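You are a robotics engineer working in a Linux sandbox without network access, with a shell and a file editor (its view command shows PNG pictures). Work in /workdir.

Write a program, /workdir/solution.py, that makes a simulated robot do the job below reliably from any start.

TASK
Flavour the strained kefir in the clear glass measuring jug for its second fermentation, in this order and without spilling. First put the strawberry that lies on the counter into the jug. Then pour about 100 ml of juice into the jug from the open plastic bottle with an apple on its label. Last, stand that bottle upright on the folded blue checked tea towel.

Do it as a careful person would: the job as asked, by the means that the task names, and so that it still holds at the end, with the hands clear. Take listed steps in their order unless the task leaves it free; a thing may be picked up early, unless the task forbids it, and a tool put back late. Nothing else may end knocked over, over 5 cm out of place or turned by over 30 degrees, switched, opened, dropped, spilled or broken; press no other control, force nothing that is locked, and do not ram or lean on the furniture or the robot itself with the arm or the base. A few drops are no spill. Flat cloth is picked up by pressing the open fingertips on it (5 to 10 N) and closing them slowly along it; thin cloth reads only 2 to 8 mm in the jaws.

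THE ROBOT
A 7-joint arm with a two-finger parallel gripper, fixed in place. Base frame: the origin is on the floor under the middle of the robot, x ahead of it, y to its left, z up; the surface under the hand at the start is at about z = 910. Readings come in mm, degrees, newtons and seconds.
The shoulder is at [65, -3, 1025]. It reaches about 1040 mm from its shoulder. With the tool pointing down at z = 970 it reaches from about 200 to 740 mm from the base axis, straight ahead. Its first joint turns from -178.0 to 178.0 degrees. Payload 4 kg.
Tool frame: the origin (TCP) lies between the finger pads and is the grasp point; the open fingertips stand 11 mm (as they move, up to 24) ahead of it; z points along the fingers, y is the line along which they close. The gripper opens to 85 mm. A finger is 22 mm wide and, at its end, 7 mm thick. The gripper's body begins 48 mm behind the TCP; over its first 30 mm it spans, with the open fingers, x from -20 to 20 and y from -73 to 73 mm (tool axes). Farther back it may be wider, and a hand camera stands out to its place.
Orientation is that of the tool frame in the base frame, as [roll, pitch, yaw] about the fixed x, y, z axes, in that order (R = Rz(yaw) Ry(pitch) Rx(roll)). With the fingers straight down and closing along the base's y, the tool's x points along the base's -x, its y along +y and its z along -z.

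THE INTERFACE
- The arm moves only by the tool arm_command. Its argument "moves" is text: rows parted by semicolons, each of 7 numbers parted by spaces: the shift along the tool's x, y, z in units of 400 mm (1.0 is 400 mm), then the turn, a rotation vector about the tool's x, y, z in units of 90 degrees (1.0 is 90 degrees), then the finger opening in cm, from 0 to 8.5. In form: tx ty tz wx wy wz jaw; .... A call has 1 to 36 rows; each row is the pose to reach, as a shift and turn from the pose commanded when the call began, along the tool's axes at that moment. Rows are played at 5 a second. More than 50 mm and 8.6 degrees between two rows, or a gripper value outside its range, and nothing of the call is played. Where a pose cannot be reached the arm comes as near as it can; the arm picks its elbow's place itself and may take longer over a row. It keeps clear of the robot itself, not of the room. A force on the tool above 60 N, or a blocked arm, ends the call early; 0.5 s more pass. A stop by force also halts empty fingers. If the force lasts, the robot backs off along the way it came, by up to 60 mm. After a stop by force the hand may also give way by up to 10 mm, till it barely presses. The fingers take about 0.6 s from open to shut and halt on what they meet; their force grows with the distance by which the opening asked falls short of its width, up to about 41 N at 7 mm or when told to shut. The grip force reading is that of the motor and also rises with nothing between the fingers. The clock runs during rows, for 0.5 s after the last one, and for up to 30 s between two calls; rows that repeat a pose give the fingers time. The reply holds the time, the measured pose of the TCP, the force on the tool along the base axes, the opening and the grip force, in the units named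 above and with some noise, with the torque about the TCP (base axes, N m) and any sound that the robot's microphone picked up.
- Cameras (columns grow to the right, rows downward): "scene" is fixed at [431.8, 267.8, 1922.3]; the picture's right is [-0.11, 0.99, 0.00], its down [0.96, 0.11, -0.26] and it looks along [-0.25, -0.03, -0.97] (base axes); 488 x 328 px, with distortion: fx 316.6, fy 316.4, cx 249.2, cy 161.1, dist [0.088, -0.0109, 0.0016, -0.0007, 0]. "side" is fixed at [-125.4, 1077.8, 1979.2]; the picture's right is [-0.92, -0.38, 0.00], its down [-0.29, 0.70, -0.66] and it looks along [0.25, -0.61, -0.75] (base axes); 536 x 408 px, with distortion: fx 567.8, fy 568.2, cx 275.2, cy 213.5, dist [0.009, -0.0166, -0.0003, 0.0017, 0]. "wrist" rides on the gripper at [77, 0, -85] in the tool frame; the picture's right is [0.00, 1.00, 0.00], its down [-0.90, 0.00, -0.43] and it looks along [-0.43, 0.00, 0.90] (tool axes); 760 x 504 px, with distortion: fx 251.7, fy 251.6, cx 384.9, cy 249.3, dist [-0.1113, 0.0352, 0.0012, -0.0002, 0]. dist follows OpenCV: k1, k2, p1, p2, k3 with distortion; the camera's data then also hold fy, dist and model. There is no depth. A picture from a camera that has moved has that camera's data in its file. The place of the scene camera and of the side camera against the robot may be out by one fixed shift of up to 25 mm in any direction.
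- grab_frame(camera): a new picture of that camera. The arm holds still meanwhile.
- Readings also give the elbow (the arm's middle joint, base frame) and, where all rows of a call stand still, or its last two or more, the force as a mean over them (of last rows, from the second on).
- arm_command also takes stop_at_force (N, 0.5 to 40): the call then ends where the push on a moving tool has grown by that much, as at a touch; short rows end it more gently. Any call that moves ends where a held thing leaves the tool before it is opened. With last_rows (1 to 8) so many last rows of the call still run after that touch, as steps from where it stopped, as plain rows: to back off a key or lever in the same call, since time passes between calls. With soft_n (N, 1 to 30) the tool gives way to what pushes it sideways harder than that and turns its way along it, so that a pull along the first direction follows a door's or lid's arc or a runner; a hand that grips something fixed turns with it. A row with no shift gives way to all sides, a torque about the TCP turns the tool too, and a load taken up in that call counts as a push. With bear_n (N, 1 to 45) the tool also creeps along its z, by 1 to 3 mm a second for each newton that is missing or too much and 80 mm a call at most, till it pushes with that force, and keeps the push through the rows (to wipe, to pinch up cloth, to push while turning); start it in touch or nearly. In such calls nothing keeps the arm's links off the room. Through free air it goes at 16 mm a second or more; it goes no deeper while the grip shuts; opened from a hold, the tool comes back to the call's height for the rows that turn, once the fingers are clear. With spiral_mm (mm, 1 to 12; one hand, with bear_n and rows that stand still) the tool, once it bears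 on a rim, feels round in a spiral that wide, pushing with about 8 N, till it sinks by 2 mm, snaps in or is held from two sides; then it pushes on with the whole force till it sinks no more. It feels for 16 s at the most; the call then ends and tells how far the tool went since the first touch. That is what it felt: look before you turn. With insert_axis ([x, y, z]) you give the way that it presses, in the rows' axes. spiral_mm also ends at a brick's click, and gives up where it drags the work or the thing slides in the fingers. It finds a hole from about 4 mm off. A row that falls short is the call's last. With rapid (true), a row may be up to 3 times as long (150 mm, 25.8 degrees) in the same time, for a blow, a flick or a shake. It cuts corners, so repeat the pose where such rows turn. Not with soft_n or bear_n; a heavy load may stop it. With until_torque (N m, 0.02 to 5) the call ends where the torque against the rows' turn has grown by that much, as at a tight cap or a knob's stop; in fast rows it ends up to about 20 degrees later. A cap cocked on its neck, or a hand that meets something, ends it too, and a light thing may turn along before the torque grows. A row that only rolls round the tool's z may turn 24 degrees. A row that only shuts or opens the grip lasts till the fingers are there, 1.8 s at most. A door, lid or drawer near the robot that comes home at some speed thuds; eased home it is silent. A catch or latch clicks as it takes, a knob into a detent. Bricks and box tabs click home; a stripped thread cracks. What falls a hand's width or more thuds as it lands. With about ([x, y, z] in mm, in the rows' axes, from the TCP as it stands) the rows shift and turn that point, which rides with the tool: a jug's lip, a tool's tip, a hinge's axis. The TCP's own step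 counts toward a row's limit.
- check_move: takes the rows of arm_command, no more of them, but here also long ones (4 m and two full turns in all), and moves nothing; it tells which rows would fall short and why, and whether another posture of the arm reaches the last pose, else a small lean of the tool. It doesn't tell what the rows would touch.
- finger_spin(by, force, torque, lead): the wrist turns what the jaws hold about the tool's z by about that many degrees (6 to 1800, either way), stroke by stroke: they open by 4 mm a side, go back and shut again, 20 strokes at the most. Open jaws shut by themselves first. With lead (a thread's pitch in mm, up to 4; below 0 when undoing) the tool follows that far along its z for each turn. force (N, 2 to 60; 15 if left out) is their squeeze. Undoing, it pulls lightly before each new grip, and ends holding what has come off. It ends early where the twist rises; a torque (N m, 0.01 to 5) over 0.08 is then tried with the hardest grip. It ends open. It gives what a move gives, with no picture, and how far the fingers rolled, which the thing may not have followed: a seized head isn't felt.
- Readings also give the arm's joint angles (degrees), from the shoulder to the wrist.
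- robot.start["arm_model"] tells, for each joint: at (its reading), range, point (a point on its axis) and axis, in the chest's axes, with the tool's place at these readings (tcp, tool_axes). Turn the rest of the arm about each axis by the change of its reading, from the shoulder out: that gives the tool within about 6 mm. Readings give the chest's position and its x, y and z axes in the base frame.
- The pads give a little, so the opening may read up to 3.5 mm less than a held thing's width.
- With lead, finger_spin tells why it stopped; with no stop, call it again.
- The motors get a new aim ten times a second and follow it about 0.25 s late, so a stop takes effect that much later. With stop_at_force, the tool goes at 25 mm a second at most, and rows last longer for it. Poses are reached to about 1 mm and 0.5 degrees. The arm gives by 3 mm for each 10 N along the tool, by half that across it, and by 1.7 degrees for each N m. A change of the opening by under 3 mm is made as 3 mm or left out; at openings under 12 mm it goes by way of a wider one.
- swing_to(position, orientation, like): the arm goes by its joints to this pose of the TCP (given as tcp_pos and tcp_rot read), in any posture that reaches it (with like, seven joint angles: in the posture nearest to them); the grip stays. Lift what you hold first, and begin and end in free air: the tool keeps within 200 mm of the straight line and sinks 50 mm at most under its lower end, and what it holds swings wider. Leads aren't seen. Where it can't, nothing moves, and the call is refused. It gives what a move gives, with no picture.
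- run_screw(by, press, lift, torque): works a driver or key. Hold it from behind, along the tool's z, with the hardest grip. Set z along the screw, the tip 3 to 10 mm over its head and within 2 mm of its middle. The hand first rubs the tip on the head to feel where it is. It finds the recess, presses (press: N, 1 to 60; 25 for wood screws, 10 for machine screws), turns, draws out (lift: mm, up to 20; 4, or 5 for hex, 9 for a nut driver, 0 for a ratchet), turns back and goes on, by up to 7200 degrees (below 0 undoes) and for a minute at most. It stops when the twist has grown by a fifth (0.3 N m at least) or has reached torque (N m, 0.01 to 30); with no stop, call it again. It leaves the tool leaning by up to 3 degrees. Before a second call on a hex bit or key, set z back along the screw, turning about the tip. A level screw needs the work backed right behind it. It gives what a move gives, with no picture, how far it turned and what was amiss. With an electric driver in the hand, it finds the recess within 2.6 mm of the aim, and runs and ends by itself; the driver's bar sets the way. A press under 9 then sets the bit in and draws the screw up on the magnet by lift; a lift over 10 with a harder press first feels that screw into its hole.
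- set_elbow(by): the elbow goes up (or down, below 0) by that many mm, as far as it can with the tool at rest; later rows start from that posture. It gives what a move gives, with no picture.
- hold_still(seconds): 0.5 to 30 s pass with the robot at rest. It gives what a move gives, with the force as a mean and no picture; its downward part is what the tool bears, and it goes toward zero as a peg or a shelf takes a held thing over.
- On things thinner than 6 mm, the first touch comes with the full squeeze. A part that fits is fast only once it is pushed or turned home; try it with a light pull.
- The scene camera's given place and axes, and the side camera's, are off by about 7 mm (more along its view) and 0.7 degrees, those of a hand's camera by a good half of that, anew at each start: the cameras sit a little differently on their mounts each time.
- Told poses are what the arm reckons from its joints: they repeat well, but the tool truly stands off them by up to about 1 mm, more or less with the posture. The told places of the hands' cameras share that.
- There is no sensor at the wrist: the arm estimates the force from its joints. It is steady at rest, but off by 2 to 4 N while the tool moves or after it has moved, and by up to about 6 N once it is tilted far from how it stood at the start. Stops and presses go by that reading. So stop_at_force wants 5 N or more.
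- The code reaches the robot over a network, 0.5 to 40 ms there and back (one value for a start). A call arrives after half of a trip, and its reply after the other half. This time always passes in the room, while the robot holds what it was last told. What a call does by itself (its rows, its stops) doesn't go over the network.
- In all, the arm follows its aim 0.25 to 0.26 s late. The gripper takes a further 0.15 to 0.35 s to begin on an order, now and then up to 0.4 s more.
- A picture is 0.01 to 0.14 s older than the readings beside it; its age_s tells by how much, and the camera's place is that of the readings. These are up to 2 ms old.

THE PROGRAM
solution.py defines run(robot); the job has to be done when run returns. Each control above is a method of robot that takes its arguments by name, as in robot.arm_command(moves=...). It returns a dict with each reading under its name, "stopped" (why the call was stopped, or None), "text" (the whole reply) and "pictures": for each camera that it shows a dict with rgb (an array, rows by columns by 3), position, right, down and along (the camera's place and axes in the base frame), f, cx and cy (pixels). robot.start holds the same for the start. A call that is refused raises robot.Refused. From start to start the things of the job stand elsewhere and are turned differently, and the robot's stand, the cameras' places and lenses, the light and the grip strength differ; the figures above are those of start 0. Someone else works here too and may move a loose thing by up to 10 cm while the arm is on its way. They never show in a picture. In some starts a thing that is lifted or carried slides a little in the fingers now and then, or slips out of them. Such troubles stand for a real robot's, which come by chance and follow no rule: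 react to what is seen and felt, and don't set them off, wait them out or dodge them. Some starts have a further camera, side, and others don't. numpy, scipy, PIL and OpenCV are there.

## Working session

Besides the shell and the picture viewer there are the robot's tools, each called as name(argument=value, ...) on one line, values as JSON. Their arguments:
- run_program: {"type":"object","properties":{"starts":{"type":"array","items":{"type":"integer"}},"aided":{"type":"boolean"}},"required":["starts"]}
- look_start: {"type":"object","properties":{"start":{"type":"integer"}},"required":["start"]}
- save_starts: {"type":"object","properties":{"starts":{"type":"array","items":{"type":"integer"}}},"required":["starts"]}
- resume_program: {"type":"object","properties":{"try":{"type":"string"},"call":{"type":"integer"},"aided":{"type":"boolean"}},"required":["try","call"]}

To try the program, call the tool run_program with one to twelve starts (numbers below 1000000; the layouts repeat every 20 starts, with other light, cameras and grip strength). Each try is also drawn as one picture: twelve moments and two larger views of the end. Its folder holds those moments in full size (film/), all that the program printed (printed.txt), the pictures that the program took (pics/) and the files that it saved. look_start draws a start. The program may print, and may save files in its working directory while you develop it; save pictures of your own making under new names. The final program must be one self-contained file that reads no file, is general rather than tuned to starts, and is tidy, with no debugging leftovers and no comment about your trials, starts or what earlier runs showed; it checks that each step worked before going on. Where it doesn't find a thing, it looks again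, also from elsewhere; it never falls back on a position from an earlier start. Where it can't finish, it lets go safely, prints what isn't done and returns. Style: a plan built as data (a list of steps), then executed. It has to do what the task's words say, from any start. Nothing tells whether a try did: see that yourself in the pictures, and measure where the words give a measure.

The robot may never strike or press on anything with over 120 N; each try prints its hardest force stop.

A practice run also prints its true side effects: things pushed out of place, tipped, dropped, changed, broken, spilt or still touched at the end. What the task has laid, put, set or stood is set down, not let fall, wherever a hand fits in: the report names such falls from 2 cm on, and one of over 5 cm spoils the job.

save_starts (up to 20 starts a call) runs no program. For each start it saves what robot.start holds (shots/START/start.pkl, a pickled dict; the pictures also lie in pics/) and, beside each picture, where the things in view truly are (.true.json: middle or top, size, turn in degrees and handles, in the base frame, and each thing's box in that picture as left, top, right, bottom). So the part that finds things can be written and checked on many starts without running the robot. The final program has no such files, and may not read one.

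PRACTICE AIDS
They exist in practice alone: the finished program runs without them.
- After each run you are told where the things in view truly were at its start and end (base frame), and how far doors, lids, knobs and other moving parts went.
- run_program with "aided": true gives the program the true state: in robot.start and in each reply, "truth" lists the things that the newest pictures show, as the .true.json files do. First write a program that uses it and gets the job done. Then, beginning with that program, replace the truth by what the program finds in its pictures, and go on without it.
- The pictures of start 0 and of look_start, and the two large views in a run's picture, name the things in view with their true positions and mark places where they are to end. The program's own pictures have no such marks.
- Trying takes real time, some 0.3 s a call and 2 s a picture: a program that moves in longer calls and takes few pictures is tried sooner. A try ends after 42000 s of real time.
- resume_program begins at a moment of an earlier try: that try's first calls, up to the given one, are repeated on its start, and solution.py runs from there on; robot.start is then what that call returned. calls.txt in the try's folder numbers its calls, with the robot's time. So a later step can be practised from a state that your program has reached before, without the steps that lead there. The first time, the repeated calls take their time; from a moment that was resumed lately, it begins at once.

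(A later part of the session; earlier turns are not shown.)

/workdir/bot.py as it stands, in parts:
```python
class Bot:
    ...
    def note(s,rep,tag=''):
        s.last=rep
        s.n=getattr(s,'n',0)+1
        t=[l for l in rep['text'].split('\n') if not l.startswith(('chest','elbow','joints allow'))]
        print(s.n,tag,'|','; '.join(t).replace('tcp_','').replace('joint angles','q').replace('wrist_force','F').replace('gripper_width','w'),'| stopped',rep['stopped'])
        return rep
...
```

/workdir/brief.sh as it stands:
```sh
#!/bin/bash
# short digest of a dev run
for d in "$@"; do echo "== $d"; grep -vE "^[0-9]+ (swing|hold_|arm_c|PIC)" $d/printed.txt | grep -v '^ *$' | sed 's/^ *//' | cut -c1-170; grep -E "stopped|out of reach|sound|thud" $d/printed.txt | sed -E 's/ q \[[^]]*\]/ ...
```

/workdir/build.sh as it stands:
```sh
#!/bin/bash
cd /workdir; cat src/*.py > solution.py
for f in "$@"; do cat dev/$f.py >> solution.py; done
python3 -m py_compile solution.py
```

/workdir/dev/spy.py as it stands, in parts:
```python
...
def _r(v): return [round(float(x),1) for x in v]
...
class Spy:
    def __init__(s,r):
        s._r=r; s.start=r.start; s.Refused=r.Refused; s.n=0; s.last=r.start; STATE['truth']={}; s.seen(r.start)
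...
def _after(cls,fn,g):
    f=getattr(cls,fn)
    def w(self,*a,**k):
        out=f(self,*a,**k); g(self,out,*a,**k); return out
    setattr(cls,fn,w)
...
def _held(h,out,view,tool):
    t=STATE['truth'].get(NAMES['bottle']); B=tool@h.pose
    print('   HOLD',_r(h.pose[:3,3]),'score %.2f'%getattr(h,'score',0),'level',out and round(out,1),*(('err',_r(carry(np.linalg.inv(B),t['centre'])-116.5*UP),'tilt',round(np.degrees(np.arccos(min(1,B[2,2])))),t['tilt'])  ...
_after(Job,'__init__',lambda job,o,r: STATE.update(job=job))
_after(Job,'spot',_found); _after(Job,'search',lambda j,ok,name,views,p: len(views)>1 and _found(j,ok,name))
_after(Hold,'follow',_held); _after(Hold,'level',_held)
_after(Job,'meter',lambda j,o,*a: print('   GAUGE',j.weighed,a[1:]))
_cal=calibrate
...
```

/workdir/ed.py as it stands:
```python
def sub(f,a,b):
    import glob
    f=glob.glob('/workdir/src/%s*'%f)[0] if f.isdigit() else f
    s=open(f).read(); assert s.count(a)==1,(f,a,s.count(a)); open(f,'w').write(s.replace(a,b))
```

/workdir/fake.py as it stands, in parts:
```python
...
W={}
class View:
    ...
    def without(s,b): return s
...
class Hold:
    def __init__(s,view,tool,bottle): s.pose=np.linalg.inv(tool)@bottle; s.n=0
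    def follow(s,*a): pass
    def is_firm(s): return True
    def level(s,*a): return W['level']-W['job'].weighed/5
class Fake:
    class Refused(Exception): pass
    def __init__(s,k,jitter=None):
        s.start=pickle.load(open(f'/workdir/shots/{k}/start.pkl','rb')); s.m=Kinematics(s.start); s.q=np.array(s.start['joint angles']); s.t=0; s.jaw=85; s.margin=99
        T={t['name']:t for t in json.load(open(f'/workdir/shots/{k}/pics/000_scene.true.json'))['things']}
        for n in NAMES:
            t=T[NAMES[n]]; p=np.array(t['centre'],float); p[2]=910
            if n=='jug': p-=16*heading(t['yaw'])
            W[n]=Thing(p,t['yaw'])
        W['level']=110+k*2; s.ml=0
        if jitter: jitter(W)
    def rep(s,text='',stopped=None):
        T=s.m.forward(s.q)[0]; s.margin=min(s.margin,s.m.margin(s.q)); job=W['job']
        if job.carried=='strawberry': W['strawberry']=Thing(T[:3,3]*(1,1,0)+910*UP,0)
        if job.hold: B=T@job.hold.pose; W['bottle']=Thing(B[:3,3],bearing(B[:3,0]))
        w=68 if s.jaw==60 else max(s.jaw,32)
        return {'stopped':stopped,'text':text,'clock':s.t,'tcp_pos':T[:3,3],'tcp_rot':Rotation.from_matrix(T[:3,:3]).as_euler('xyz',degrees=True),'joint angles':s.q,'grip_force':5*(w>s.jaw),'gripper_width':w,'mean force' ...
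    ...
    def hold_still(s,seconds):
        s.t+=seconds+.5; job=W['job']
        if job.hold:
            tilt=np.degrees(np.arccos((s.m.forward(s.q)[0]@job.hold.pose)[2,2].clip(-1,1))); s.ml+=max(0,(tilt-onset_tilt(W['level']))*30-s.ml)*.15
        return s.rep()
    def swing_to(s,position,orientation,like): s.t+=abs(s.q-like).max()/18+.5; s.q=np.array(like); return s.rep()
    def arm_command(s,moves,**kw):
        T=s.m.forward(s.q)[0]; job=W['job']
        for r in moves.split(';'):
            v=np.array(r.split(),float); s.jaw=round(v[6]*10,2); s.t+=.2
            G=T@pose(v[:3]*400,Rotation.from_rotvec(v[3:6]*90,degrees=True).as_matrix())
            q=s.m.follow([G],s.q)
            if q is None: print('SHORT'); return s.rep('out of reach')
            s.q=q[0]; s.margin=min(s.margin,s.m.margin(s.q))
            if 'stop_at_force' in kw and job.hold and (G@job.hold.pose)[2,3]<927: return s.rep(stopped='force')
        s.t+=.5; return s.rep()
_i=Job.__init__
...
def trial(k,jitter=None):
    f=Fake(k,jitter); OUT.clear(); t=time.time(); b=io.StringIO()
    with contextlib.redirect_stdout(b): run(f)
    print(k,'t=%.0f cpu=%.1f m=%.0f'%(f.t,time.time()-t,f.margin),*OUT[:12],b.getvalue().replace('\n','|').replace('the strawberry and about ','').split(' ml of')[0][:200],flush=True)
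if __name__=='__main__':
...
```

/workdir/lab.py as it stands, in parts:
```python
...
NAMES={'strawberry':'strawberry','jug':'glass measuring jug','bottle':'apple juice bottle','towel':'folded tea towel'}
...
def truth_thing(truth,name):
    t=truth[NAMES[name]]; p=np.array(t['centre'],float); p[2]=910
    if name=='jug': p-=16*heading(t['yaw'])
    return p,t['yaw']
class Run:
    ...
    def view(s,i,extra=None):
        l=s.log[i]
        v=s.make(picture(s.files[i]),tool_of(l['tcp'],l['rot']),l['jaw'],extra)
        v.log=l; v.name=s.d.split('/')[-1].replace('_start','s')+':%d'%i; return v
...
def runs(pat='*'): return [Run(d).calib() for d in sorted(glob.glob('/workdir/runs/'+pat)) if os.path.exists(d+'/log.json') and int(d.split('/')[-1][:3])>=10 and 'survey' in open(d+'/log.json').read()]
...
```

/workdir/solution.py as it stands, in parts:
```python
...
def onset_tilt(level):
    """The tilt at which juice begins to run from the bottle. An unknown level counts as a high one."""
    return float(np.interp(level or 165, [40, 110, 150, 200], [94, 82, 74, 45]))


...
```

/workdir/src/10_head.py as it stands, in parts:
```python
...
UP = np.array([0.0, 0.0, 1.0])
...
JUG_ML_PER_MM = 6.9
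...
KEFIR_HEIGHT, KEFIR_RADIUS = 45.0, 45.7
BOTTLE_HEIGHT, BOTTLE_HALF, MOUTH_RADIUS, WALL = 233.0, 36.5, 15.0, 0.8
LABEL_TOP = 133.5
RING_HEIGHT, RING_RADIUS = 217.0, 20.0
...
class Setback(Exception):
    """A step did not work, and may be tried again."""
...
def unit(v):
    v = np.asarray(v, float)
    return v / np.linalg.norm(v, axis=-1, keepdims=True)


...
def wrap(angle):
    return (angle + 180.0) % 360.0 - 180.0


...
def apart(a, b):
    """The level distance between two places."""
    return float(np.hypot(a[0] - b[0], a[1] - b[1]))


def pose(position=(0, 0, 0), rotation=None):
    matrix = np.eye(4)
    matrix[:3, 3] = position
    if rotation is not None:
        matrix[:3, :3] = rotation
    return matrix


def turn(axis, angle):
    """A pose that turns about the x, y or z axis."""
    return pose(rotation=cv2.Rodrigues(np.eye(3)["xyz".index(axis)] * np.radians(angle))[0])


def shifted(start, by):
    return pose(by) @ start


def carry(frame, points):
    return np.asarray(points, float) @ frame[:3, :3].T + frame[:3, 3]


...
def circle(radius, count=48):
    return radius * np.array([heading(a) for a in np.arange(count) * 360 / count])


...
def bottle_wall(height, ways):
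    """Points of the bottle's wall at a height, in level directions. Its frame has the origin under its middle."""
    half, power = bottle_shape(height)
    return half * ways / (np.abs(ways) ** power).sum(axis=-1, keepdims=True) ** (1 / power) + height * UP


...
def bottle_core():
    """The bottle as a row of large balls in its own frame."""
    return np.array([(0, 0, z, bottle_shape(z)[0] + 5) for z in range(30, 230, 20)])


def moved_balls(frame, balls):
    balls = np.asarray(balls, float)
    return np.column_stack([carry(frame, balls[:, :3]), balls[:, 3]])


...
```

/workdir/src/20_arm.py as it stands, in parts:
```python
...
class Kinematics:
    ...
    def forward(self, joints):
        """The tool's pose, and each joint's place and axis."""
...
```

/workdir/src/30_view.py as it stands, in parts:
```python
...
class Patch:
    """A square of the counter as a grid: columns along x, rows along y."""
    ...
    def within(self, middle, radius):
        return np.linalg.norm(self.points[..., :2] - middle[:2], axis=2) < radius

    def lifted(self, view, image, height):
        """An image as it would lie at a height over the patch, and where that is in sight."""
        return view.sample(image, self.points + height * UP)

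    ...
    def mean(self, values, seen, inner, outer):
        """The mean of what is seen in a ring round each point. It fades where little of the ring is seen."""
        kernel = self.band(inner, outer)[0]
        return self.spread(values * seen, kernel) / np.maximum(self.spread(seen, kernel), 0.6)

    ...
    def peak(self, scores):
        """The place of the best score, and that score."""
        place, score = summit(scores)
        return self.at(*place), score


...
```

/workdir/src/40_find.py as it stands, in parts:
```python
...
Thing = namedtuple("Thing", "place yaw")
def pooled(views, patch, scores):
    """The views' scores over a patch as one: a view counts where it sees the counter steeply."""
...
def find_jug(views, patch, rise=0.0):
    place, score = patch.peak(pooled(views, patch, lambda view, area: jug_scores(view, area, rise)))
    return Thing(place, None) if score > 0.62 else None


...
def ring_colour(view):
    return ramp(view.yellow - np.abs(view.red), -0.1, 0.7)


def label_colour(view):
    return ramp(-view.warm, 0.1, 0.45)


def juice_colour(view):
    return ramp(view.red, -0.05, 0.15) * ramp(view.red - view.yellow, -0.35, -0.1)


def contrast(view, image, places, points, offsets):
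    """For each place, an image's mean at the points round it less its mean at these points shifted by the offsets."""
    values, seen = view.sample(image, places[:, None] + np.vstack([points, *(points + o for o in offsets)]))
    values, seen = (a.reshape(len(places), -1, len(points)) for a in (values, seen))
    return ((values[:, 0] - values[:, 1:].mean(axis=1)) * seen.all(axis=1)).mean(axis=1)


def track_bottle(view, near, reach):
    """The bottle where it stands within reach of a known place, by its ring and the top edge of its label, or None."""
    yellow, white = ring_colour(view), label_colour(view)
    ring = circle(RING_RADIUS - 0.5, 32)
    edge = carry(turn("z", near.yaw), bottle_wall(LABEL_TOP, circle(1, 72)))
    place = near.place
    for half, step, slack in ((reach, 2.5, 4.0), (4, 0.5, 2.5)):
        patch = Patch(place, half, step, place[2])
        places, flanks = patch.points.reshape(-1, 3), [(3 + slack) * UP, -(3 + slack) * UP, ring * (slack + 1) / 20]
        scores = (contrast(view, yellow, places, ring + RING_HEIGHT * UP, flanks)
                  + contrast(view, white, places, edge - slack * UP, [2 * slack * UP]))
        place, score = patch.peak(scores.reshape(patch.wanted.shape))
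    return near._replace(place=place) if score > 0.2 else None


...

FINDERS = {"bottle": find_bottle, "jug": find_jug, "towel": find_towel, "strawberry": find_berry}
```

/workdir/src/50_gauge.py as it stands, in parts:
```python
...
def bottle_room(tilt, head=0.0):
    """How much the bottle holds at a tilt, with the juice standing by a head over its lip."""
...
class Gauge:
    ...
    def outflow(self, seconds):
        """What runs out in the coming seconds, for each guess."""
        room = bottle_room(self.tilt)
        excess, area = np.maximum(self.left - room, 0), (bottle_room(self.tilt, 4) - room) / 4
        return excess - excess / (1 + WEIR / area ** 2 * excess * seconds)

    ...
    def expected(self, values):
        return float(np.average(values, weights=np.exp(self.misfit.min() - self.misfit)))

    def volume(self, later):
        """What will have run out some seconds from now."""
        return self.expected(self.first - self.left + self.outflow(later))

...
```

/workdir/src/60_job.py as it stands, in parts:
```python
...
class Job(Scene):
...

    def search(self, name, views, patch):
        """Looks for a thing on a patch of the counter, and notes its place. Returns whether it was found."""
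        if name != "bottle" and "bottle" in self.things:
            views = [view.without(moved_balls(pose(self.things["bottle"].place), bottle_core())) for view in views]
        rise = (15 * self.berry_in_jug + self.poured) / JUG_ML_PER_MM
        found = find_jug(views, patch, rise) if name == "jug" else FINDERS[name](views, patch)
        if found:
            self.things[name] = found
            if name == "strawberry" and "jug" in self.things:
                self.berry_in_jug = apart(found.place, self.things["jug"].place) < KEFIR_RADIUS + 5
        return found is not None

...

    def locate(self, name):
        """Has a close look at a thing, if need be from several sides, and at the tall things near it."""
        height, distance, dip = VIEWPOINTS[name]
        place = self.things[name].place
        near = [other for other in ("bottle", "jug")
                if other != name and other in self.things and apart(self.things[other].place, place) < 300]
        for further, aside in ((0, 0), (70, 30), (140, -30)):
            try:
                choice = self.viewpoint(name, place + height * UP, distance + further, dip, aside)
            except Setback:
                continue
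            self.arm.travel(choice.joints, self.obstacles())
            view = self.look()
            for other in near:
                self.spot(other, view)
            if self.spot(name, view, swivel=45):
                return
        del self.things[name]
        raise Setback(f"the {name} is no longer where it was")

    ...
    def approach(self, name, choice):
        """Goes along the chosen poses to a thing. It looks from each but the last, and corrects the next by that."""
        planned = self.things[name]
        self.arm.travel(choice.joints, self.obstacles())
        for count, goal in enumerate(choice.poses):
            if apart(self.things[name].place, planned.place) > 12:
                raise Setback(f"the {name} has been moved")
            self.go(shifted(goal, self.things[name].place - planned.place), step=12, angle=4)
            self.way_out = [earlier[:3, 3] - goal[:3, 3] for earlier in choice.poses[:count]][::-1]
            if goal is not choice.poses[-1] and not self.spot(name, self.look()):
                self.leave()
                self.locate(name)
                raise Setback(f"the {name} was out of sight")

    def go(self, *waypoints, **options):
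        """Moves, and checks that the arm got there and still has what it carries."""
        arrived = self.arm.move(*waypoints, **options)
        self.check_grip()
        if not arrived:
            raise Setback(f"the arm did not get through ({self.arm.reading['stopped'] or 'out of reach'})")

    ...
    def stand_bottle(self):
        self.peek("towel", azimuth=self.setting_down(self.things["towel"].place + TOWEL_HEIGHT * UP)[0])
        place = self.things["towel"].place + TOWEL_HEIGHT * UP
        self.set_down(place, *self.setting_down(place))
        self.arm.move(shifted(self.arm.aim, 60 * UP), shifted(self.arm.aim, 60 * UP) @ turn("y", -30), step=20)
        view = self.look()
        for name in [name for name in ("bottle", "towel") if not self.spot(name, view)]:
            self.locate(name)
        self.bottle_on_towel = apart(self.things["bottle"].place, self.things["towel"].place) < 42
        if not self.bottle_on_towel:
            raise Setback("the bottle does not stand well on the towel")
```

```bash
cd /workdir && python3 - <<'E'
from ed import sub
s=open('src/40_find.py').read()
a=s.index('def track_bottle'); b=s.index('FINDERS =')
new='''def bottle_yaw(view, place):
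    """How the square outline of the juice is turned round a place, or None where that is not plain."""
    patch = Patch(place, 70, 1.0, place[2])
    juice, seen = patch.lifted(view, cv2.GaussianBlur(juice_colour(view) - label_colour(view), (0, 0), 1), LABEL_TOP)
    juice = cv2.GaussianBlur(juice, (0, 0), 2)
    slope, outward = cv2.Sobel(juice, -1, 1, 0) + 1j * cv2.Sobel(juice, -1, 0, 1), (patch.points - place) @ [1, 1j, 0]
    weights = np.abs(slope) ** 2 * seen * patch.within(place, 62) * ((slope * outward.conj()).real < 0)
    fourfold = seen.mean() ** 2 * (weights * np.exp(4j * np.angle(slope))).sum() / (weights.sum() + 1)
    return np.angle(fourfold, deg=True) / 4 if abs(fourfold) > 0.28 else None


def track_bottle(view, near, reach):
    """The bottle where it stands within reach of a known place, by its ring and the top edge of its label, or None."""
    yellow, white = ring_colour(view), label_colour(view)
    ring = circle(RING_RADIUS - 0.5, 32)
    edge = carry(turn("z", near.yaw), bottle_wall(LABEL_TOP, circle(1, 72)))
    place = near.place
    for half, step, slack in ((reach, 2.5, 4.0), (4, 0.5, 2.5)):
        patch = Patch(place, half, step, place[2])
        places, flanks = patch.points.reshape(-1, 3), [(3 + slack) * UP, -(3 + slack) * UP, ring * (slack + 1) / 20]
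        scores = (contrast(view, yellow, places, ring + RING_HEIGHT * UP, flanks)
                  + contrast(view, white, places, edge - slack * UP, [2 * slack * UP]))
        place, score = patch.peak(scores.reshape(patch.wanted.shape))
    return Thing(place, bottle_yaw(view, place) or near.yaw) if score > 0.2 else None


def find_bottle(views, patch):
    place, score = patch.peak(pooled(views, patch, bottle_scores))
    aslant = sorted(views, key=lambda view: abs(unit(view.place - place - LABEL_TOP * UP)[2] - 0.8))
    fits = (track_bottle(view, Thing(place, 0.0), 15) for view in aslant)
    return next(filter(None, fits), None) if score > 0.1 else None


'''
open('src/40_find.py','w').write(s[:a]+new+s[b:])
s=open('src/60_job.py').read()
a=s.index('    def search(self'); b=s.index('    def locate(self')
new='''    def note(self, name, found):
        """Keeps the place of a thing that was looked for. Returns whether it was found."""
        if found:
            self.things[name] = found
            if name == "strawberry" and "jug" in self.things:
                self.berry_in_jug = apart(found.place, self.things["jug"].place) < KEFIR_RADIUS + 5
        return found is not None

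    def search(self, name, views, patch):
        """Looks for a thing on a patch of the counter."""
        if name != "bottle" and "bottle" in self.things:
            views = [view.without(moved_balls(pose(self.things["bottle"].place), bottle_core())) for view in views]
        rise = (15 * self.berry_in_jug + self.poured) / JUG_ML_PER_MM
        return self.note(name, find_jug(views, patch, rise) if name == "jug" else FINDERS[name](views, patch))

    def spot(self, name, view):
        """Looks for a thing near where it was."""
        before = self.things[name]
        if name == "bottle":
            return self.note(name, track_bottle(view, before, 110))
        patch = Patch(before.place, 270 if name == "towel" else 200, 1.5, before.place[2])
        patch.wanted = patch.within(before.place, 130)
        return self.search(name, [view], patch)

'''
open('src/60_job.py','w').write(s[:a]+new+s[b:])
sub('60','self.spot(name, view, swivel=45)','self.spot(name, view)')
sub('60','''            if apart(self.things[name].place, planned.place) > 12:
                raise Setback(f"the {name} has been moved")
            self.go(shifted(goal, self.things[name].place - planned.place), step=12, angle=4)''','''            thing = self.things[name]
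            if apart(thing.place, planned.place) > 12 or name == "bottle" and abs(wrap(4 * (thing.yaw - planned.yaw))) > 48:
                raise Setback(f"the {name} has been moved")
            self.go(shifted(goal, thing.place - planned.place), step=12, angle=4)''')
E
cat > tmp/t7.py <<'E'
import sys; sys.path.insert(0,'/workdir')
from lab import *
for r in runs(sys.argv[1] if len(sys.argv)>1 else '01*'):
    out=[]
    for i,l in enumerate(r.log):
        if l.get('held') is None and l.get('carried')!='bottle' and l['who'][0]!='survey' and l['jaw']>20:
            v=r.view(i); p,yaw=truth_thing(l['truth'],'bottle'); p[2]=l['truth'][NAMES['bottle']]['centre'][2]-116.5
            f=track_bottle(v,Thing(p+(7,-6,0),yaw+1000.5),110)
            out.append('%d%s '%(i,l['who'][0][0])+('%.0f/%s'%(apart(f.place,p),'-' if f.yaw==yaw+1000.5 else round((f.yaw-yaw+45)%90-45)) if f else 'NONE'))
    print(r.d[-12:],' | '.join(out))
E
python3 tmp/t7.py; cat t_survey.py
```

```text
s/010_start0 4v 2/- | 5p NONE | 6p NONE | 7p NONE | 8p NONE | 9d NONE | 10d NONE | 11d NONE | 12v 1/-1 | 13v 2/0 | 14g 2/0 | 15g 1/0 | 16g 1/-1 | 17g 0/- | 25s 1/-
/010_start16 4v NONE | 5p NONE | 6p NONE | 7p NONE | 8p NONE | 9d NONE | 10d NONE | 11d NONE | 12v NONE | 13v 1/2 | 14g 0/- | 15g 1/0 | 16g 1/- | 17g 0/- | 25s 2/-
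s/010_start8 4v 2/-1 | 5p NONE | 6p NONE | 7p NONE | 8p NONE | 9d NONE | 10d NONE | 11d NONE | 12v NONE | 13v 2/-1 | 14g 2/1 | 15g 2/1 | 16g 3/1 | 17g 2/- | 25s 2/-
s/011_start1 4l NONE | 5a NONE | 6a NONE | 7a NONE | 8a NONE | 9p NONE | 10l 1/-1 | 11a 3/- | 12l 2/-1 | 13a 3/- | 14a 3/- | 15l 2/0 | 16a 3/- | 17a 3/- | 18l 1/0 | 19a 2/0 | 20a 1/2 | 21a 1/0 | 22t 3/- | 26l NONE | 27l NONE | 28l NONE | 29l NONE | 30l NONE | 31l NONE | 32l NONE | 33l NONE
s/011_start9 4l 1/5 | 5l 1/4 | 6l 1/4 | 7l 1/4 | 8l 1/4 | 9l 1/4 | 10l 1/4 | 11l 1/4
s/014_start1 4l NONE | 5a NONE | 6a NONE | 7a NONE | 8a NONE | 9p NONE | 10l 1/-1 | 11a 3/4 | 12a 3/2 | 13a 3/2 | 14t 5/-2 | 22s 1/3
/014_start16 4l NONE | 5a NONE | 6a NONE | 7a NONE | 8a NONE | 9p NONE | 10l 1/3 | 11a 0/0 | 12a 0/1 | 13a 0/2 | 14t 108/17 | 22s 1/- | 23l 1/-
s/014_start8 4l 2/-1 | 5a NONE | 6a NONE | 7a NONE | 8a NONE | 9p NONE | 10l 2/0 | 11a 2/2 | 12a 5/-12 | 13a 3/-2 | 14t 4/-1 | 22s 2/-
s/014_start9 4l 1/5 | 5a 1/-1 | 6a NONE | 7l 1/1 | 8a 2/0 | 9a NONE | 10l 1/2 | 11a NONE | 12a NONE | 13l 2/3 | 14a NONE | 15a NONE | 16l 2/2 | 17a NONE | 18a NONE | 19l 2/2 | 20a NONE | 21a NONE | 22l 2/2 | 23a NONE | 24a NONE | 25a NONE | 26a NONE | 27p NONE | 28l 1/0 | 29a 1/- | 30a 1/- | 31a 2/- | 32t 1/- | 40s 1/3
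from lab import *
np.set_printoptions(precision=2)
ims=[]
for r in runs(sys.argv[1] if len(sys.argv)>1 else '*'):
    sv=r.survey(); T=r.log[0]['truth']; base=np.array([60,0,0.])
    patch=Patch((420,60),760,2.5,r.rig.counter); patch.wanted=patch.within(base,830)&~patch.within(base,230); o=''
    t=time.time()
    for n,sc in (('bottle',bottle_scores),('jug',jug_scores),('towel',towel_scores),('strawberry',berry_scores)):
        S=pooled(sv,patch,sc); P,yaw=truth_thing(T,n)
        f=FINDERS[n](sv,patch); b=S[patch.within(P,25)].max(); s2=second(patch,S,P,90 if n=='towel' else 35)
        o+=' | %s %.2f/%.2f '%(n[:3],b,s2)+('None' if f is None else 'e%.1f'%apart(f.place,P)+('' if f.yaw is None else ' y%.0f'%((f.yaw-yaw+45)%90-45 if n!='strawberry' else wrap(f.yaw-yaw))))
        if n=='bottle': o+=' s%.2f'%track_bottle.score
        ims.append(heat(S,0,b))
    print(r.d[-11:],o,'%.1fs'%(time.time()-t))
cv2.imwrite('tmp/a.png',mont(ims[:16],4,450))
```

```bash
cd /workdir && python3 - <<'E'
from ed import sub
sub('60','''            thing = self.things[name]
            if apart(thing.place, planned.place) > 12 or name == "bottle" and abs(wrap(4 * (thing.yaw - planned.yaw))) > 48:
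''','''            thing = self.things[name]
            turned = abs(wrap(4 * (thing.yaw - planned.yaw))) / 4 if name == "bottle" else 0
            if apart(thing.place, planned.place) > 12 or turned > 20:
''')
sub('dev/spy.py','''    print('   HOLD',_r(h.pose[:3,3]),'score %.2f'%getattr(h,'score',0),'level',out and round(out,1),''','''    print('   HOLD',_r(h.pose[:3,3]),'level',h.level and round(h.level,1),h.level and round(h.content),''')
sub('dev/spy.py',"_after(Hold,'follow',_held); _after(Hold,'level',_held)","_after(Hold,'follow',_held)")
sub('dev/spy.py',"_after(Job,'meter',lambda j,o,*a: print('   GAUGE',j.weighed,a[1:]))","""_after(Job,'meter',lambda j,o,st,g: print('   GAUGE %.1f first %.0f tilt %.1f'%(j.weighed,g.expected(g.first),g.tilt),st))
_after(Job,'pour',lambda j,o: print('   POURED %.1f weighed %.1f level %s'%(j.poured,j.weighed,j.first_content and j.hold.level and round(j.first_content-j.hold.content,1))))
_after(Gauge,'weigh',lambda g,o,c,f: print('      g t %.1f tilt %.2f vol %.1f first %.0f flow %.1f'%(c,g.tilt,g.volume(0),g.expected(g.first),g.expected(g.outflow(1.)))))""")
sub('fake.py','''    def __init__(s,view,tool,bottle): s.pose=np.linalg.inv(tool)@bottle; s.n=0
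    def follow(s,*a): pass
    def is_firm(s): return True
    def level(s,*a): return W['level']-W['job'].weighed/5
''','''    def __init__(s,tool,bottle): s.pose=np.linalg.inv(tool)@bottle; s.n=0; s.level=None
    def follow(s,*a): s.level=W['level']-W['fake'].ml/4.6
    def is_firm(s): return True
    @property
    def content(s): return s.level and bottle_room(0,s.level-BOTTLE_HEIGHT)
''')
sub('fake.py',"W['level']=110+k*2; s.ml=0","W['level']=110+k*2; s.ml=0; W['fake']=s; s.c0=bottle_room(0,W['level']-BOTTLE_HEIGHT)+20")
sub('fake.py','''        s.t+=seconds+.5; job=W['job']
        if job.hold:
            tilt=np.degrees(np.arccos((s.m.forward(s.q)[0]@job.hold.pose)[2,2].clip(-1,1))); s.ml+=max(0,(tilt-onset_tilt(W['level']))*30-s.ml)*.15
        return s.rep()''','''        s.flow(seconds+.05)
        return s.rep()
    def flow(s,dt):
        s.t+=dt; job=W['job']
        if job.hold:
            tilt=np.degrees(np.arccos((s.m.forward(s.q)[0]@job.hold.pose)[2,2].clip(-1,1)))
            if tilt>60: E=max(0,s.c0-s.ml-bottle_room(tilt)); s.ml+=E-E/(1+.0025*E*dt)''')
sub('fake.py',"s.jaw=round(v[6]*10,2); s.t+=.2","s.jaw=round(v[6]*10,2); s.flow(.2)")
sub('fake.py',"s.t+=.5; return s.rep()","s.flow(.5); return s.rep()")
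sub('fake.py',"print(k,'t=%.0f cpu=%.1f m=%.0f'%(f.t,time.time()-t,f.margin)","print(k,'t=%.0f cpu=%.1f m=%.0f ml=%.0f'%(f.t,time.time()-t,f.margin,f.ml)")
E
python3 fake.py
```

```text
0 t=133 cpu=2.7 m=16 ml=112 straw 2(38) straw 9(98) jug 2(100) bottl 20(23) bottl 12(14) pour 6(7) down 15(11) bottl 0(6) down 16(11) Done: 108
1 t=126 cpu=3.0 m=14 ml=114 straw 10(36) straw 2(124) jug 1(102) bottl 11(28) bottl 20(14) pour 8(8) down 4(18) bottl 0(9) down 5(17) Done: 110
2 t=123 cpu=2.9 m=14 ml=115 straw 3(35) straw 2(200) jug 2(91) bottl 3(26) bottl 12(8) pour 6(18) down 5(22) bottl 0(7) down 6(12) Done: 111
3 t=121 cpu=2.8 m=14 ml=112 straw 2(29) straw 24(64) jug 1(102) bottl 3(27) bottl 4(18) pour 7(11) down 14(9) bottl 0(6) down 16(9) Done: 108
4 t=130 cpu=2.9 m=10 ml=111 straw 2(40) straw 1(157) jug 5(85) bottl 10(27) bottl 21(12) pour 6(17) down 9(12) bottl 0(8) down 6(12) Done: 107
5 t=126 cpu=2.5 m=13 ml=114 straw 1(41) straw 3(162) jug 1(102) bottl 6(27) bottl 13(12) pour 7(14) down 29(11) bottl 10(3) down 12(11) Done: 110
6 t=133 cpu=2.3 m=12 ml=112 straw 2(39) straw 20(57) jug 2(104) bottl 14(28) bottl 7(14) pour 6(7) down 11(11) bottl 0(6) down 13(11) Done: 108
7 t=133 cpu=2.6 m=17 ml=114 straw 2(41) straw 1(169) jug 1(93) bottl 11(29) bottl 11(18) pour 6(17) down 5(14) bottl 0(7) down 5(14) Done: 110
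8 t=125 cpu=2.3 m=14 ml=112 straw 47(20) straw 68(5) jug 1(99) bottl 11(25) bottl 6(16) pour 6(11) down 5(20) bottl 0(6) down 6(11) Done: 108
9 t=124 cpu=2.3 m=15 ml=113 straw 31(23) straw 80(4) jug 5(85) bottl 3(27) bottl 46(6) pour 6(18) down 4(15) bottl 0(10) down 5(19) Done: 109
10 t=125 cpu=2.7 m=17 ml=112 straw 2(36) straw 22(108) jug 25(16) bottl 5(27) bottl 4(17) pour 5(18) down 4(18) bottl 0(7) down 5(15) Done: 108
11 t=127 cpu=2.5 m=16 ml=114 straw 31(25) straw 54(14) jug 1(96) bottl 12(25) bottl 21(12) pour 7(15) down 9(19) bottl 5(9) down 5(16) Done: 110
12 t=127 cpu=2.7 m=10 ml=112 straw 3(41) straw 1(182) jug 9(80) bottl 5(27) bottl 5(18) pour 5(16) down 4(16) bottl 0(8) down 5(13) Done: 108
13 t=127 cpu=2.7 m=14 ml=112 straw 1(34) straw 2(170) jug 10(78) bottl 11(27) bottl 4(18) pour 8(13) down 6(11) bottl 0(7) down 7(8) Done: 108
14 t=118 cpu=2.5 m=16 ml=111 straw 2(40) straw 5(144) jug 1(88) bottl 3(27) bottl 6(9) pour 6(16) down 12(13) bottl 3(6) down 5(15) Done: 107
15 t=138 cpu=2.8 m=10 ml=112 straw 11(32) straw 3(133) jug 25(18) bottl 13(28) bottl 35(8) pour 11(12) down 5(13) bottl 0(8) down 6(12) Done: 107
16 t=127 cpu=2.3 m=4 ml=114 straw 3(33) straw 2(151) jug 1(92) bottl 11(28) bottl 82(2) pour 7(15) down 5(12) bottl 0(7) down 6(12) Done: 110
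17 t=123 cpu=2.4 m=5 ml=111 straw 2(42) straw 2(185) jug 1(99) bottl 3(27) bottl 5(18) pour 6(11) down 33(2) bottl 0(5) down 34(2) Done: 106
18 t=124 cpu=2.8 m=13 ml=112 straw 2(30) straw 39(36) jug 20(30) bottl 2(27) bottl 6(18) pour 5(18) down 5(13) bottl 0(6) down 6(13) Done: 107
19 t=124 cpu=2.2 m=17 ml=110 straw 10(40) straw 33(45) jug 1(99) bottl 11(29) bottl 11(14) pour 6(10) down 9(15) bottl 0(6) down 11(12) Done: 106
```

```bash
cd /workdir && ./build.sh spy
```

```text
(no output)
```

run_program(starts=[16,2], aided=true)

```text
start 16: the program ran to its end; ended at 160 s after 106 calls; force stops 0; side effects: none; picture: runs/021_start16/film.png
truly, at the start (base frame, mm): strawberry middle [316.0, 248.0, 925.0], turned -147.0 degrees; glass measuring jug middle [519.0, 298.0, 958.0], turned 44.0 degrees; apple juice bottle middle [561.0, 125.0, 1026.0], turned -62.0 degrees; folded tea towel middle [232.0, 359.0, 918.0], turned -32.0 degrees
truly, at the end (base frame, mm): strawberry middle [506.0, 261.0, 962.0], turned -135.0 degrees; glass measuring jug middle [519.0, 298.0, 958.0], turned 44.0 degrees; apple juice bottle middle [231.0, 362.0, 1043.0], turned 28.0 degrees; folded tea towel middle [232.0, 359.0, 918.0], turned -32.0 degrees
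truly, parts that move: left middle cupboard door turns from 0 (shut) to 108 (open) degrees: 0 at the start, 0 to 0 on the way, 0 at the end; kitchen scale tare button slides from 0 (shut) to 2 (open) mm: -0 at the start, -0 to -0 on the way, -0 at the end

start 2: the program ran to its end; ended at 154 s after 98 calls; force stops 0; side effects: none; picture: runs/021_start2/film.png
truly, at the start (base frame, mm): strawberry middle [381.0, -1.0, 925.0], turned 106.0 degrees; glass measuring jug middle [610.0, -92.0, 958.0], turned -66.0 degrees; apple juice bottle middle [513.0, -448.0, 1026.0], turned 41.0 degrees; folded tea towel middle [439.0, 194.0, 918.0], turned -116.0 degrees
truly, at the end (base frame, mm): strawberry middle [606.0, -51.0, 962.0], turned 65.0 degrees; glass measuring jug middle [610.0, -92.0, 958.0], turned -66.0 degrees; apple juice bottle middle [439.0, 199.0, 1043.0], turned 63.0 degrees; folded tea towel middle [439.0, 194.0, 918.0], turned -116.0 degrees
truly, parts that move: kitchen scale tare button slides from 0 (shut) to 2 (open) mm: -0 at the start, -0 to -0 on the way, -0 at the end; dial turns from 0 (shut) to 355 (open) degrees: 0 at the start, 0 to 0 on the way, 0 at the end
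```

```bash
cd /workdir && ./brief.sh runs/021_start16 runs/021_start2
```

```text
== runs/021_start16
REFUSED swing_to ['travel', 'survey', '_run_code'] it found no way there; nothing moved
REFUSED swing_to ['travel', 'survey', '_run_code'] it found no way there; nothing moved
RIG [4.1, -0.2, -0.0] [-0.2, 0.0, 0.1] 910.1 [0.17019458 0.34024197]
SEE bottle [559.0, 125.3, 910.1] 27 err [-2.0, 0.3] 89
SEE jug [504.2, 287.2, 910.1] None err [-3.3, 0.3] None
SEE towel [232.5, 360.5, 910.1] 57 err [0.5, 1.5] 89
SEE strawberry [314.4, 247.8, 910.1] None err [-1.6, -0.2] None
SEE bottle NONE
SEE jug [502.0, 284.5, 910.1] None err [-5.5, -2.4] None
SEE strawberry [313.4, 247.5, 910.1] -147 err [-2.6, -0.5] 0
SEE strawberry [313.6, 247.8, 910.1] None err [-2.4, -0.2] None
SEE strawberry [313.4, 247.3, 910.1] None err [-2.6, -0.7] None
SEE jug [506.6, 287.4, 910.1] None err [-0.9, 0.5] None
SEE jug [505.8, 286.3, 910.1] None err [-1.7, -0.5] None
SEE strawberry [504.0, 277.0, 910.1] None err [-4.0, -8.0] None
SEE jug [507.2, 285.4, 910.1] None err [-0.3, -1.5] None
SEE bottle [560.4, 125.0, 910.1] 30 err [-0.6, -0.0] 92
REFUSED swing_to ['travel', 'approach', 'take_bottle'] it found no way there; nothing moved
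SEE bottle [560.4, 124.7, 910.1] 29 err [-0.6, -0.3] 91
SEE bottle [560.0, 124.7, 910.1] 29 err [-1.0, -0.3] 91
SEE bottle [559.8, 124.6, 910.1] 31 err [-1.2, -0.4] 93
HOLD [-74.5, -0.2, 47.8] level 151.0 681 err [1.8, 1.1, -0.6] tilt 0 0
HOLD [-75.6, -0.2, 48.4] level 151.0 681 err [1.6, 0.2, 0.7] tilt 0 0
HOLD [-75.6, -0.2, 48.4] level 151.0 681 err [1.6, 0.2, 0.7] tilt 46 46
SEE jug [507.2, 287.2, 910.1] None err [-0.3, 0.3] None
TRUTH glass bottle [969.0, 332.0, 1023.0] -> [1075.0, 290.0, 1023.0] -25.0 0
TRUTH glass bottle [1075.0, 290.0, 1023.0] -> [969.0, 332.0, 1023.0] -55.0 0
TRUTH glass bottle [969.0, 332.0, 1023.0] -> [1075.0, 290.0, 1023.0] -25.0 0
g t 101.4 tilt 69.36 vol 0.1 first 681 flow 0.1
TRUTH glass bottle [1075.0, 290.0, 1023.0] -> [969.0, 332.0, 1023.0] -55.0 0
TRUTH glass bottle [969.0, 332.0, 1023.0] -> [1075.0, 290.0, 1023.0] -25.0 0
g t 102.4 tilt 69.36 vol 0.2 first 681 flow 0.0
TRUTH glass bottle [1075.0, 290.0, 1023.0] -> [969.0, 332.0, 1023.0] -55.0 0
TRUTH glass bottle [969.0, 332.0, 1023.0] -> [1075.0, 290.0, 1023.0] -25.0 0
g t 103.4 tilt 69.36 vol 0.2 first 681 flow 0.0
TRUTH glass bottle [1075.0, 290.0, 1023.0] -> [969.0, 332.0, 1023.0] -55.0 0
TRUTH glass bottle [969.0, 332.0, 1023.0] -> [1075.0, 290.0, 1023.0] -25.0 0
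TRUTH glass bottle [1075.0, 290.0, 1023.0] -> [969.0, 332.0, 1023.0] -55.0 0
TRUTH glass bottle [969.0, 332.0, 1023.0] -> [1075.0, 290.0, 1023.0] -25.0 0
g t 105.8 tilt 73.01 vol 1.1 first 681 flow 0.4
TRUTH glass bottle [1075.0, 290.0, 1023.0] -> [969.0, 332.0, 1023.0] -55.0 0
TRUTH glass bottle [969.0, 332.0, 1023.0] -> [1075.0, 290.0, 1023.0] -25.0 0
g t 106.9 tilt 73.01 vol 0.5 first 678 flow 0.1
TRUTH glass bottle [1075.0, 290.0, 1023.0] -> [969.0, 332.0, 1023.0] -55.0 0
TRUTH glass bottle [969.0, 332.0, 1023.0] -> [1075.0, 290.0, 1023.0] -25.0 0
g t 107.9 tilt 73.01 vol 0.3 first 677 flow 0.1
TRUTH strawberry [508.0, 285.0, 946.0] -> [507.0, 285.0, 943.0] -108.0 37
TRUTH glass bottle [1075.0, 290.0, 1023.0] -> [969.0, 332.0, 1023.0] -55.0 0
TRUTH glass bottle [969.0, 332.0, 1023.0] -> [1075.0, 290.0, 1023.0] -25.0 0
TRUTH strawberry [507.0, 285.0, 943.0] -> [502.0, 279.0, 947.0] -105.0 42
TRUTH glass bottle [1075.0, 290.0, 1023.0] -> [969.0, 332.0, 1023.0] -55.0 0
TRUTH glass bottle [969.0, 332.0, 1023.0] -> [1075.0, 290.0, 1023.0] -25.0 0
g t 109.7 tilt 75.49 vol 5.3 first 677 flow 2.6
TRUTH strawberry [502.0, 279.0, 947.0] -> [500.0, 277.0, 947.0] -104.0 36
TRUTH glass bottle [1075.0, 290.0, 1023.0] -> [969.0, 332.0, 1023.0] -55.0 0
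TRUTH glass bottle [969.0, 332.0, 1023.0] -> [1075.0, 290.0, 1023.0] -25.0 0
g t 110.7 tilt 75.49 vol 7.8 first 677 flow 2.0
TRUTH glass bottle [1075.0, 290.0, 1023.0] -> [969.0, 332.0, 1023.0] -55.0 0
TRUTH glass bottle [969.0, 332.0, 1023.0] -> [1075.0, 290.0, 1023.0] -25.0 0
g t 111.7 tilt 75.49 vol 9.0 first 677 flow 1.6
TRUTH glass bottle [1075.0, 290.0, 1023.0] -> [969.0, 332.0, 1023.0] -55.0 0
TRUTH glass bottle [969.0, 332.0, 1023.0] -> [1075.0, 290.0, 1023.0] -25.0 0
TRUTH strawberry [500.0, 277.0, 949.0] -> [502.0, 272.0, 950.0] -106.0 47
TRUTH glass bottle [1075.0, 290.0, 1023.0] -> [969.0, 332.0, 1023.0] -55.0 0
TRUTH glass bottle [969.0, 332.0, 1023.0] -> [1075.0, 290.0, 1023.0] -25.0 0
g t 113.5 tilt 77.32 vol 23.0 first 677 flow 6.5
TRUTH strawberry [502.0, 272.0, 950.0] -> [504.0, 269.0, 950.0] -114.0 46
TRUTH glass bottle [1075.0, 290.0, 1023.0] -> [969.0, 332.0, 1023.0] -55.0 0
TRUTH glass bottle [969.0, 332.0, 1023.0] -> [1075.0, 290.0, 1023.0] -25.0 0
g t 114.5 tilt 77.32 vol 34.8 first 684 flow 5.4
TRUTH strawberry [504.0, 269.0, 950.0] -> [504.0, 267.0, 953.0] -122.0 47
TRUTH glass bottle [1075.0, 290.0, 1023.0] -> [969.0, 332.0, 1023.0] -55.0 0
TRUTH glass bottle [969.0, 332.0, 1023.0] -> [1075.0, 290.0, 1023.0] -25.0 0
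g t 115.5 tilt 77.32 vol 42.0 first 687 flow 4.2
TRUTH glass bottle [1075.0, 290.0, 1023.0] -> [969.0, 332.0, 1023.0] -55.0 0
TRUTH glass bottle [969.0, 332.0, 1023.0] -> [1075.0, 290.0, 1023.0] -25.0 0
g t 116.5 tilt 77.32 vol 47.9 first 689 flow 3.4
TRUTH glass bottle [1075.0, 290.0, 1023.0] -> [969.0, 332.0, 1023.0] -55.0 0
TRUTH glass bottle [969.0, 332.0, 1023.0] -> [1075.0, 290.0, 1023.0] -25.0 0
g t 117.5 tilt 77.32 vol 52.2 first 689 flow 2.8
TRUTH glass bottle [1075.0, 290.0, 1023.0] -> [969.0, 332.0, 1023.0] -55.0 0
TRUTH glass bottle [969.0, 332.0, 1023.0] -> [1075.0, 290.0, 1023.0] -25.0 0
TRUTH glass bottle [1075.0, 290.0, 1023.0] -> [969.0, 332.0, 1023.0] -55.0 0
TRUTH glass bottle [969.0, 332.0, 1023.0] -> [1075.0, 290.0, 1023.0] -25.0 0
g t 119.2 tilt 78.82 vol 69.3 first 689 flow 8.0
TRUTH strawberry [505.0, 265.0, 956.0] -> [506.0, 262.0, 957.0] -129.0 48
TRUTH glass bottle [1075.0, 290.0, 1023.0] -> [969.0, 332.0, 1023.0] -55.0 0
TRUTH glass bottle [969.0, 332.0, 1023.0] -> [1075.0, 290.0, 1023.0] -25.0 0
g t 120.2 tilt 78.82 vol 77.2 first 689 flow 6.1
TRUTH glass bottle [1075.0, 290.0, 1023.0] -> [969.0, 332.0, 1023.0] -55.0 0
TRUTH glass bottle [969.0, 332.0, 1023.0] -> [1075.0, 290.0, 1023.0] -25.0 0
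g t 121.2 tilt 78.82 vol 83.6 first 690 flow 4.8
TRUTH glass bottle [1075.0, 290.0, 1023.0] -> [969.0, 332.0, 1023.0] -55.0 0
TRUTH glass bottle [969.0, 332.0, 1023.0] -> [1075.0, 290.0, 1023.0] -25.0 0
g t 122.2 tilt 78.82 vol 88.1 first 689 flow 3.8
TRUTH glass bottle [1075.0, 290.0, 1023.0] -> [969.0, 332.0, 1023.0] -55.0 0
TRUTH glass bottle [969.0, 332.0, 1023.0] -> [1075.0, 290.0, 1023.0] -25.0 0
g t 123.3 tilt 78.82 vol 92.3 first 689 flow 3.1
TRUTH glass bottle [1075.0, 290.0, 1023.0] -> [969.0, 332.0, 1023.0] -55.0 0
TRUTH glass bottle [969.0, 332.0, 1023.0] -> [1075.0, 290.0, 1023.0] -25.0 0
g t 124.3 tilt 78.82 vol 95.5 first 690 flow 2.6
TRUTH glass bottle [1075.0, 290.0, 1023.0] -> [969.0, 332.0, 1023.0] -55.0 0
TRUTH glass bottle [969.0, 332.0, 1023.0] -> [1075.0, 290.0, 1023.0] -25.0 0
TRUTH glass bottle [1075.0, 290.0, 1023.0] -> [969.0, 332.0, 1023.0] -55.0 0
TRUTH glass bottle [969.0, 332.0, 1023.0] -> [1075.0, 290.0, 1023.0] -25.0 0
g t 126.0 tilt 79.46 vol 104.4 first 690 flow 4.4
GAUGE 106.8 first 690 tilt 79.5 Stance(azimuth=62.55139648725985, side=1)
TRUTH glass bottle [1075.0, 290.0, 1023.0] -> [969.0, 332.0, 1023.0] -55.0 0
HOLD [-73.2, -0.2, 47.2] level 123.8 557 err [2.3, 0.3, -1.4] tilt 0 1
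HOLD [-73.2, -0.2, 47.2] level 123.8 557 err [2.0, 0.2, -2.2] tilt 46 46
SEE towel [232.5, 360.6, 910.1] 57 err [0.5, 1.6] 89
HOLD [-73.8, -0.2, 47.5] level 124.8 561 err [1.9, 0.9, -1.0] tilt 0 0
HOLD [-73.2, -0.2, 47.2] level 123.5 556 err [2.0, 0.1, -1.3] tilt 0 0
SEE bottle [231.7, 362.5, 927.1] 119 err [0.7, 0.5] 91
SEE towel [232.7, 361.0, 910.1] 57 err [0.7, 2.0] 89
Done: the strawberry and about 116 ml of juice are in the jug, and the bottle stands on the towel.
CPU 11.826102722
99 arm_c set_down/stand_bottle/_run_code t 152.1 [237.8, 350.9, 1014.6] F [-3.0, -0.1, -4.8] w 67.7 22.6 stopped in row 14: the force on the tool changed by as much as was asked; the commanded pose now lies on the row's line, as f
== runs/021_start2
RIG [1.3, 3.1, -3.3] [0.7, -0.3, 0.0] 909.9 [0.17244002 0.34838557]
SEE bottle [509.6, -447.1, 909.9] 41 err [-3.4, 0.9] 0
SEE jug [597.4, -77.0, 909.9] None err [-6.1, 0.4] None
SEE towel [437.5, 191.6, 909.9] 63 err [-1.5, -2.4] 179
SEE strawberry [380.5, 0.4, 909.9] None err [-0.5, 1.4] None
SEE jug [593.5, -75.3, 909.9] None err [-10.0, 2.0] None
SEE strawberry [378.4, 0.2, 909.9] 107 err [-2.6, 1.2] 1
SEE strawberry [378.1, 1.3, 909.9] None err [-2.9, 2.3] None
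SEE strawberry [378.0, 1.9, 909.9] None err [-3.0, 2.9] None
SEE jug [599.7, -76.4, 909.9] None err [-3.8, 1.0] None
SEE jug [600.2, -75.6, 909.9] None err [-3.3, 1.7] None
SEE strawberry [605.7, -69.8, 909.9] None err [-4.3, 8.2] None
SEE bottle [510.4, -446.7, 909.9] 41 err [-2.6, 1.3] 0
SEE bottle [510.5, -447.5, 909.9] 41 err [-2.5, 0.5] 0
SEE bottle [510.2, -447.5, 909.9] 41 err [-2.8, 0.5] 0
SEE bottle [510.5, -447.8, 909.9] 41 err [-2.5, 0.2] 0
HOLD [-82.0, -0.2, 33.3] level 129.2 582 err [2.6, 0.8, 0.6] tilt 0 0
HOLD [-82.0, -0.2, 33.3] level 128.0 576 err [2.5, 0.9, 0.0] tilt 0 0
HOLD [-82.0, -0.2, 33.3] level 128.0 576 err [1.9, 0.4, -0.2] tilt 46 46
SEE jug [603.1, -76.9, 909.9] None err [-0.4, 0.5] None
g t 88.8 tilt 76.17 vol 0.1 first 576 flow 0.1
g t 89.9 tilt 76.17 vol 0.2 first 576 flow 0.0
g t 90.9 tilt 76.17 vol 0.0 first 575 flow 0.0
TRUTH strawberry [610.0, -78.0, 945.0] -> [609.0, -66.0, 946.0] 90.0 42
g t 92.7 tilt 77.85 vol 0.4 first 575 flow 0.2
g t 93.7 tilt 77.85 vol 0.4 first 575 flow 0.1
g t 94.8 tilt 77.85 vol 0.4 first 575 flow 0.1
TRUTH strawberry [610.0, -66.0, 945.0] -> [608.0, -58.0, 946.0] 83.0 45
g t 96.6 tilt 79.31 vol 4.5 first 575 flow 2.1
TRUTH strawberry [608.0, -58.0, 946.0] -> [605.0, -52.0, 950.0] 73.0 47
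g t 97.6 tilt 79.31 vol 13.8 first 595 flow 3.2
g t 98.7 tilt 79.31 vol 23.6 first 606 flow 3.3
g t 99.7 tilt 79.31 vol 30.3 first 611 flow 2.9
g t 101.5 tilt 80.73 vol 48.4 first 611 flow 8.4
g t 102.5 tilt 80.73 vol 58.7 first 613 flow 6.4
g t 103.6 tilt 80.73 vol 66.2 first 614 flow 4.9
g t 104.6 tilt 80.73 vol 71.8 first 615 flow 4.0
g t 105.7 tilt 80.73 vol 76.6 first 615 flow 3.2
g t 106.7 tilt 80.73 vol 80.0 first 615 flow 2.7
g t 108.5 tilt 81.35 vol 89.4 first 615 flow 4.5
g t 109.5 tilt 81.35 vol 94.0 first 615 flow 3.7
g t 110.6 tilt 81.35 vol 97.9 first 615 flow 3.0
GAUGE 99.4 first 615 tilt 81.3 Stance(azimuth=-37.95789310788815, side=-1)
HOLD [-83.7, -0.2, 33.8] level 110.2 494 err [2.0, 0.7, 1.8] tilt 0 0
HOLD [-83.7, -0.2, 33.8] level 110.2 494 err [2.2, 0.4, 0.5] tilt 46 46
SEE towel [436.8, 199.1, 909.9] 63 err [-2.2, 5.1] 179
HOLD [-83.2, -0.2, 33.6] level 109.2 490 err [1.3, -0.0, 0.2] tilt 0 0
HOLD [-83.2, -0.2, 33.6] level 109.0 489 err [2.2, 0.3, 0.5] tilt 0 0
SEE bottle [436.8, 198.5, 926.9] -27 err [-2.2, -0.5] -90
SEE towel NONE
SEE bottle [437.3, 196.4, 926.9] -27 err [-1.7, -2.6] -90
SEE towel [437.2, 192.8, 909.9] 63 err [-1.8, -1.2] 179
Done: the strawberry and about 91 ml of juice are in the jug, and the bottle stands on the towel.
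CPU 12.668188527
89 arm_c set_down/stand_bottle/_run_code t 135.5 [431.1, 202.2, 1015.3] F [2.9, -1.9, -1.8] w 67.0 25.9 stopped in row 15: the force on the tool changed by as much as was asked; the commanded pose now lies on the row's line, as fa
```

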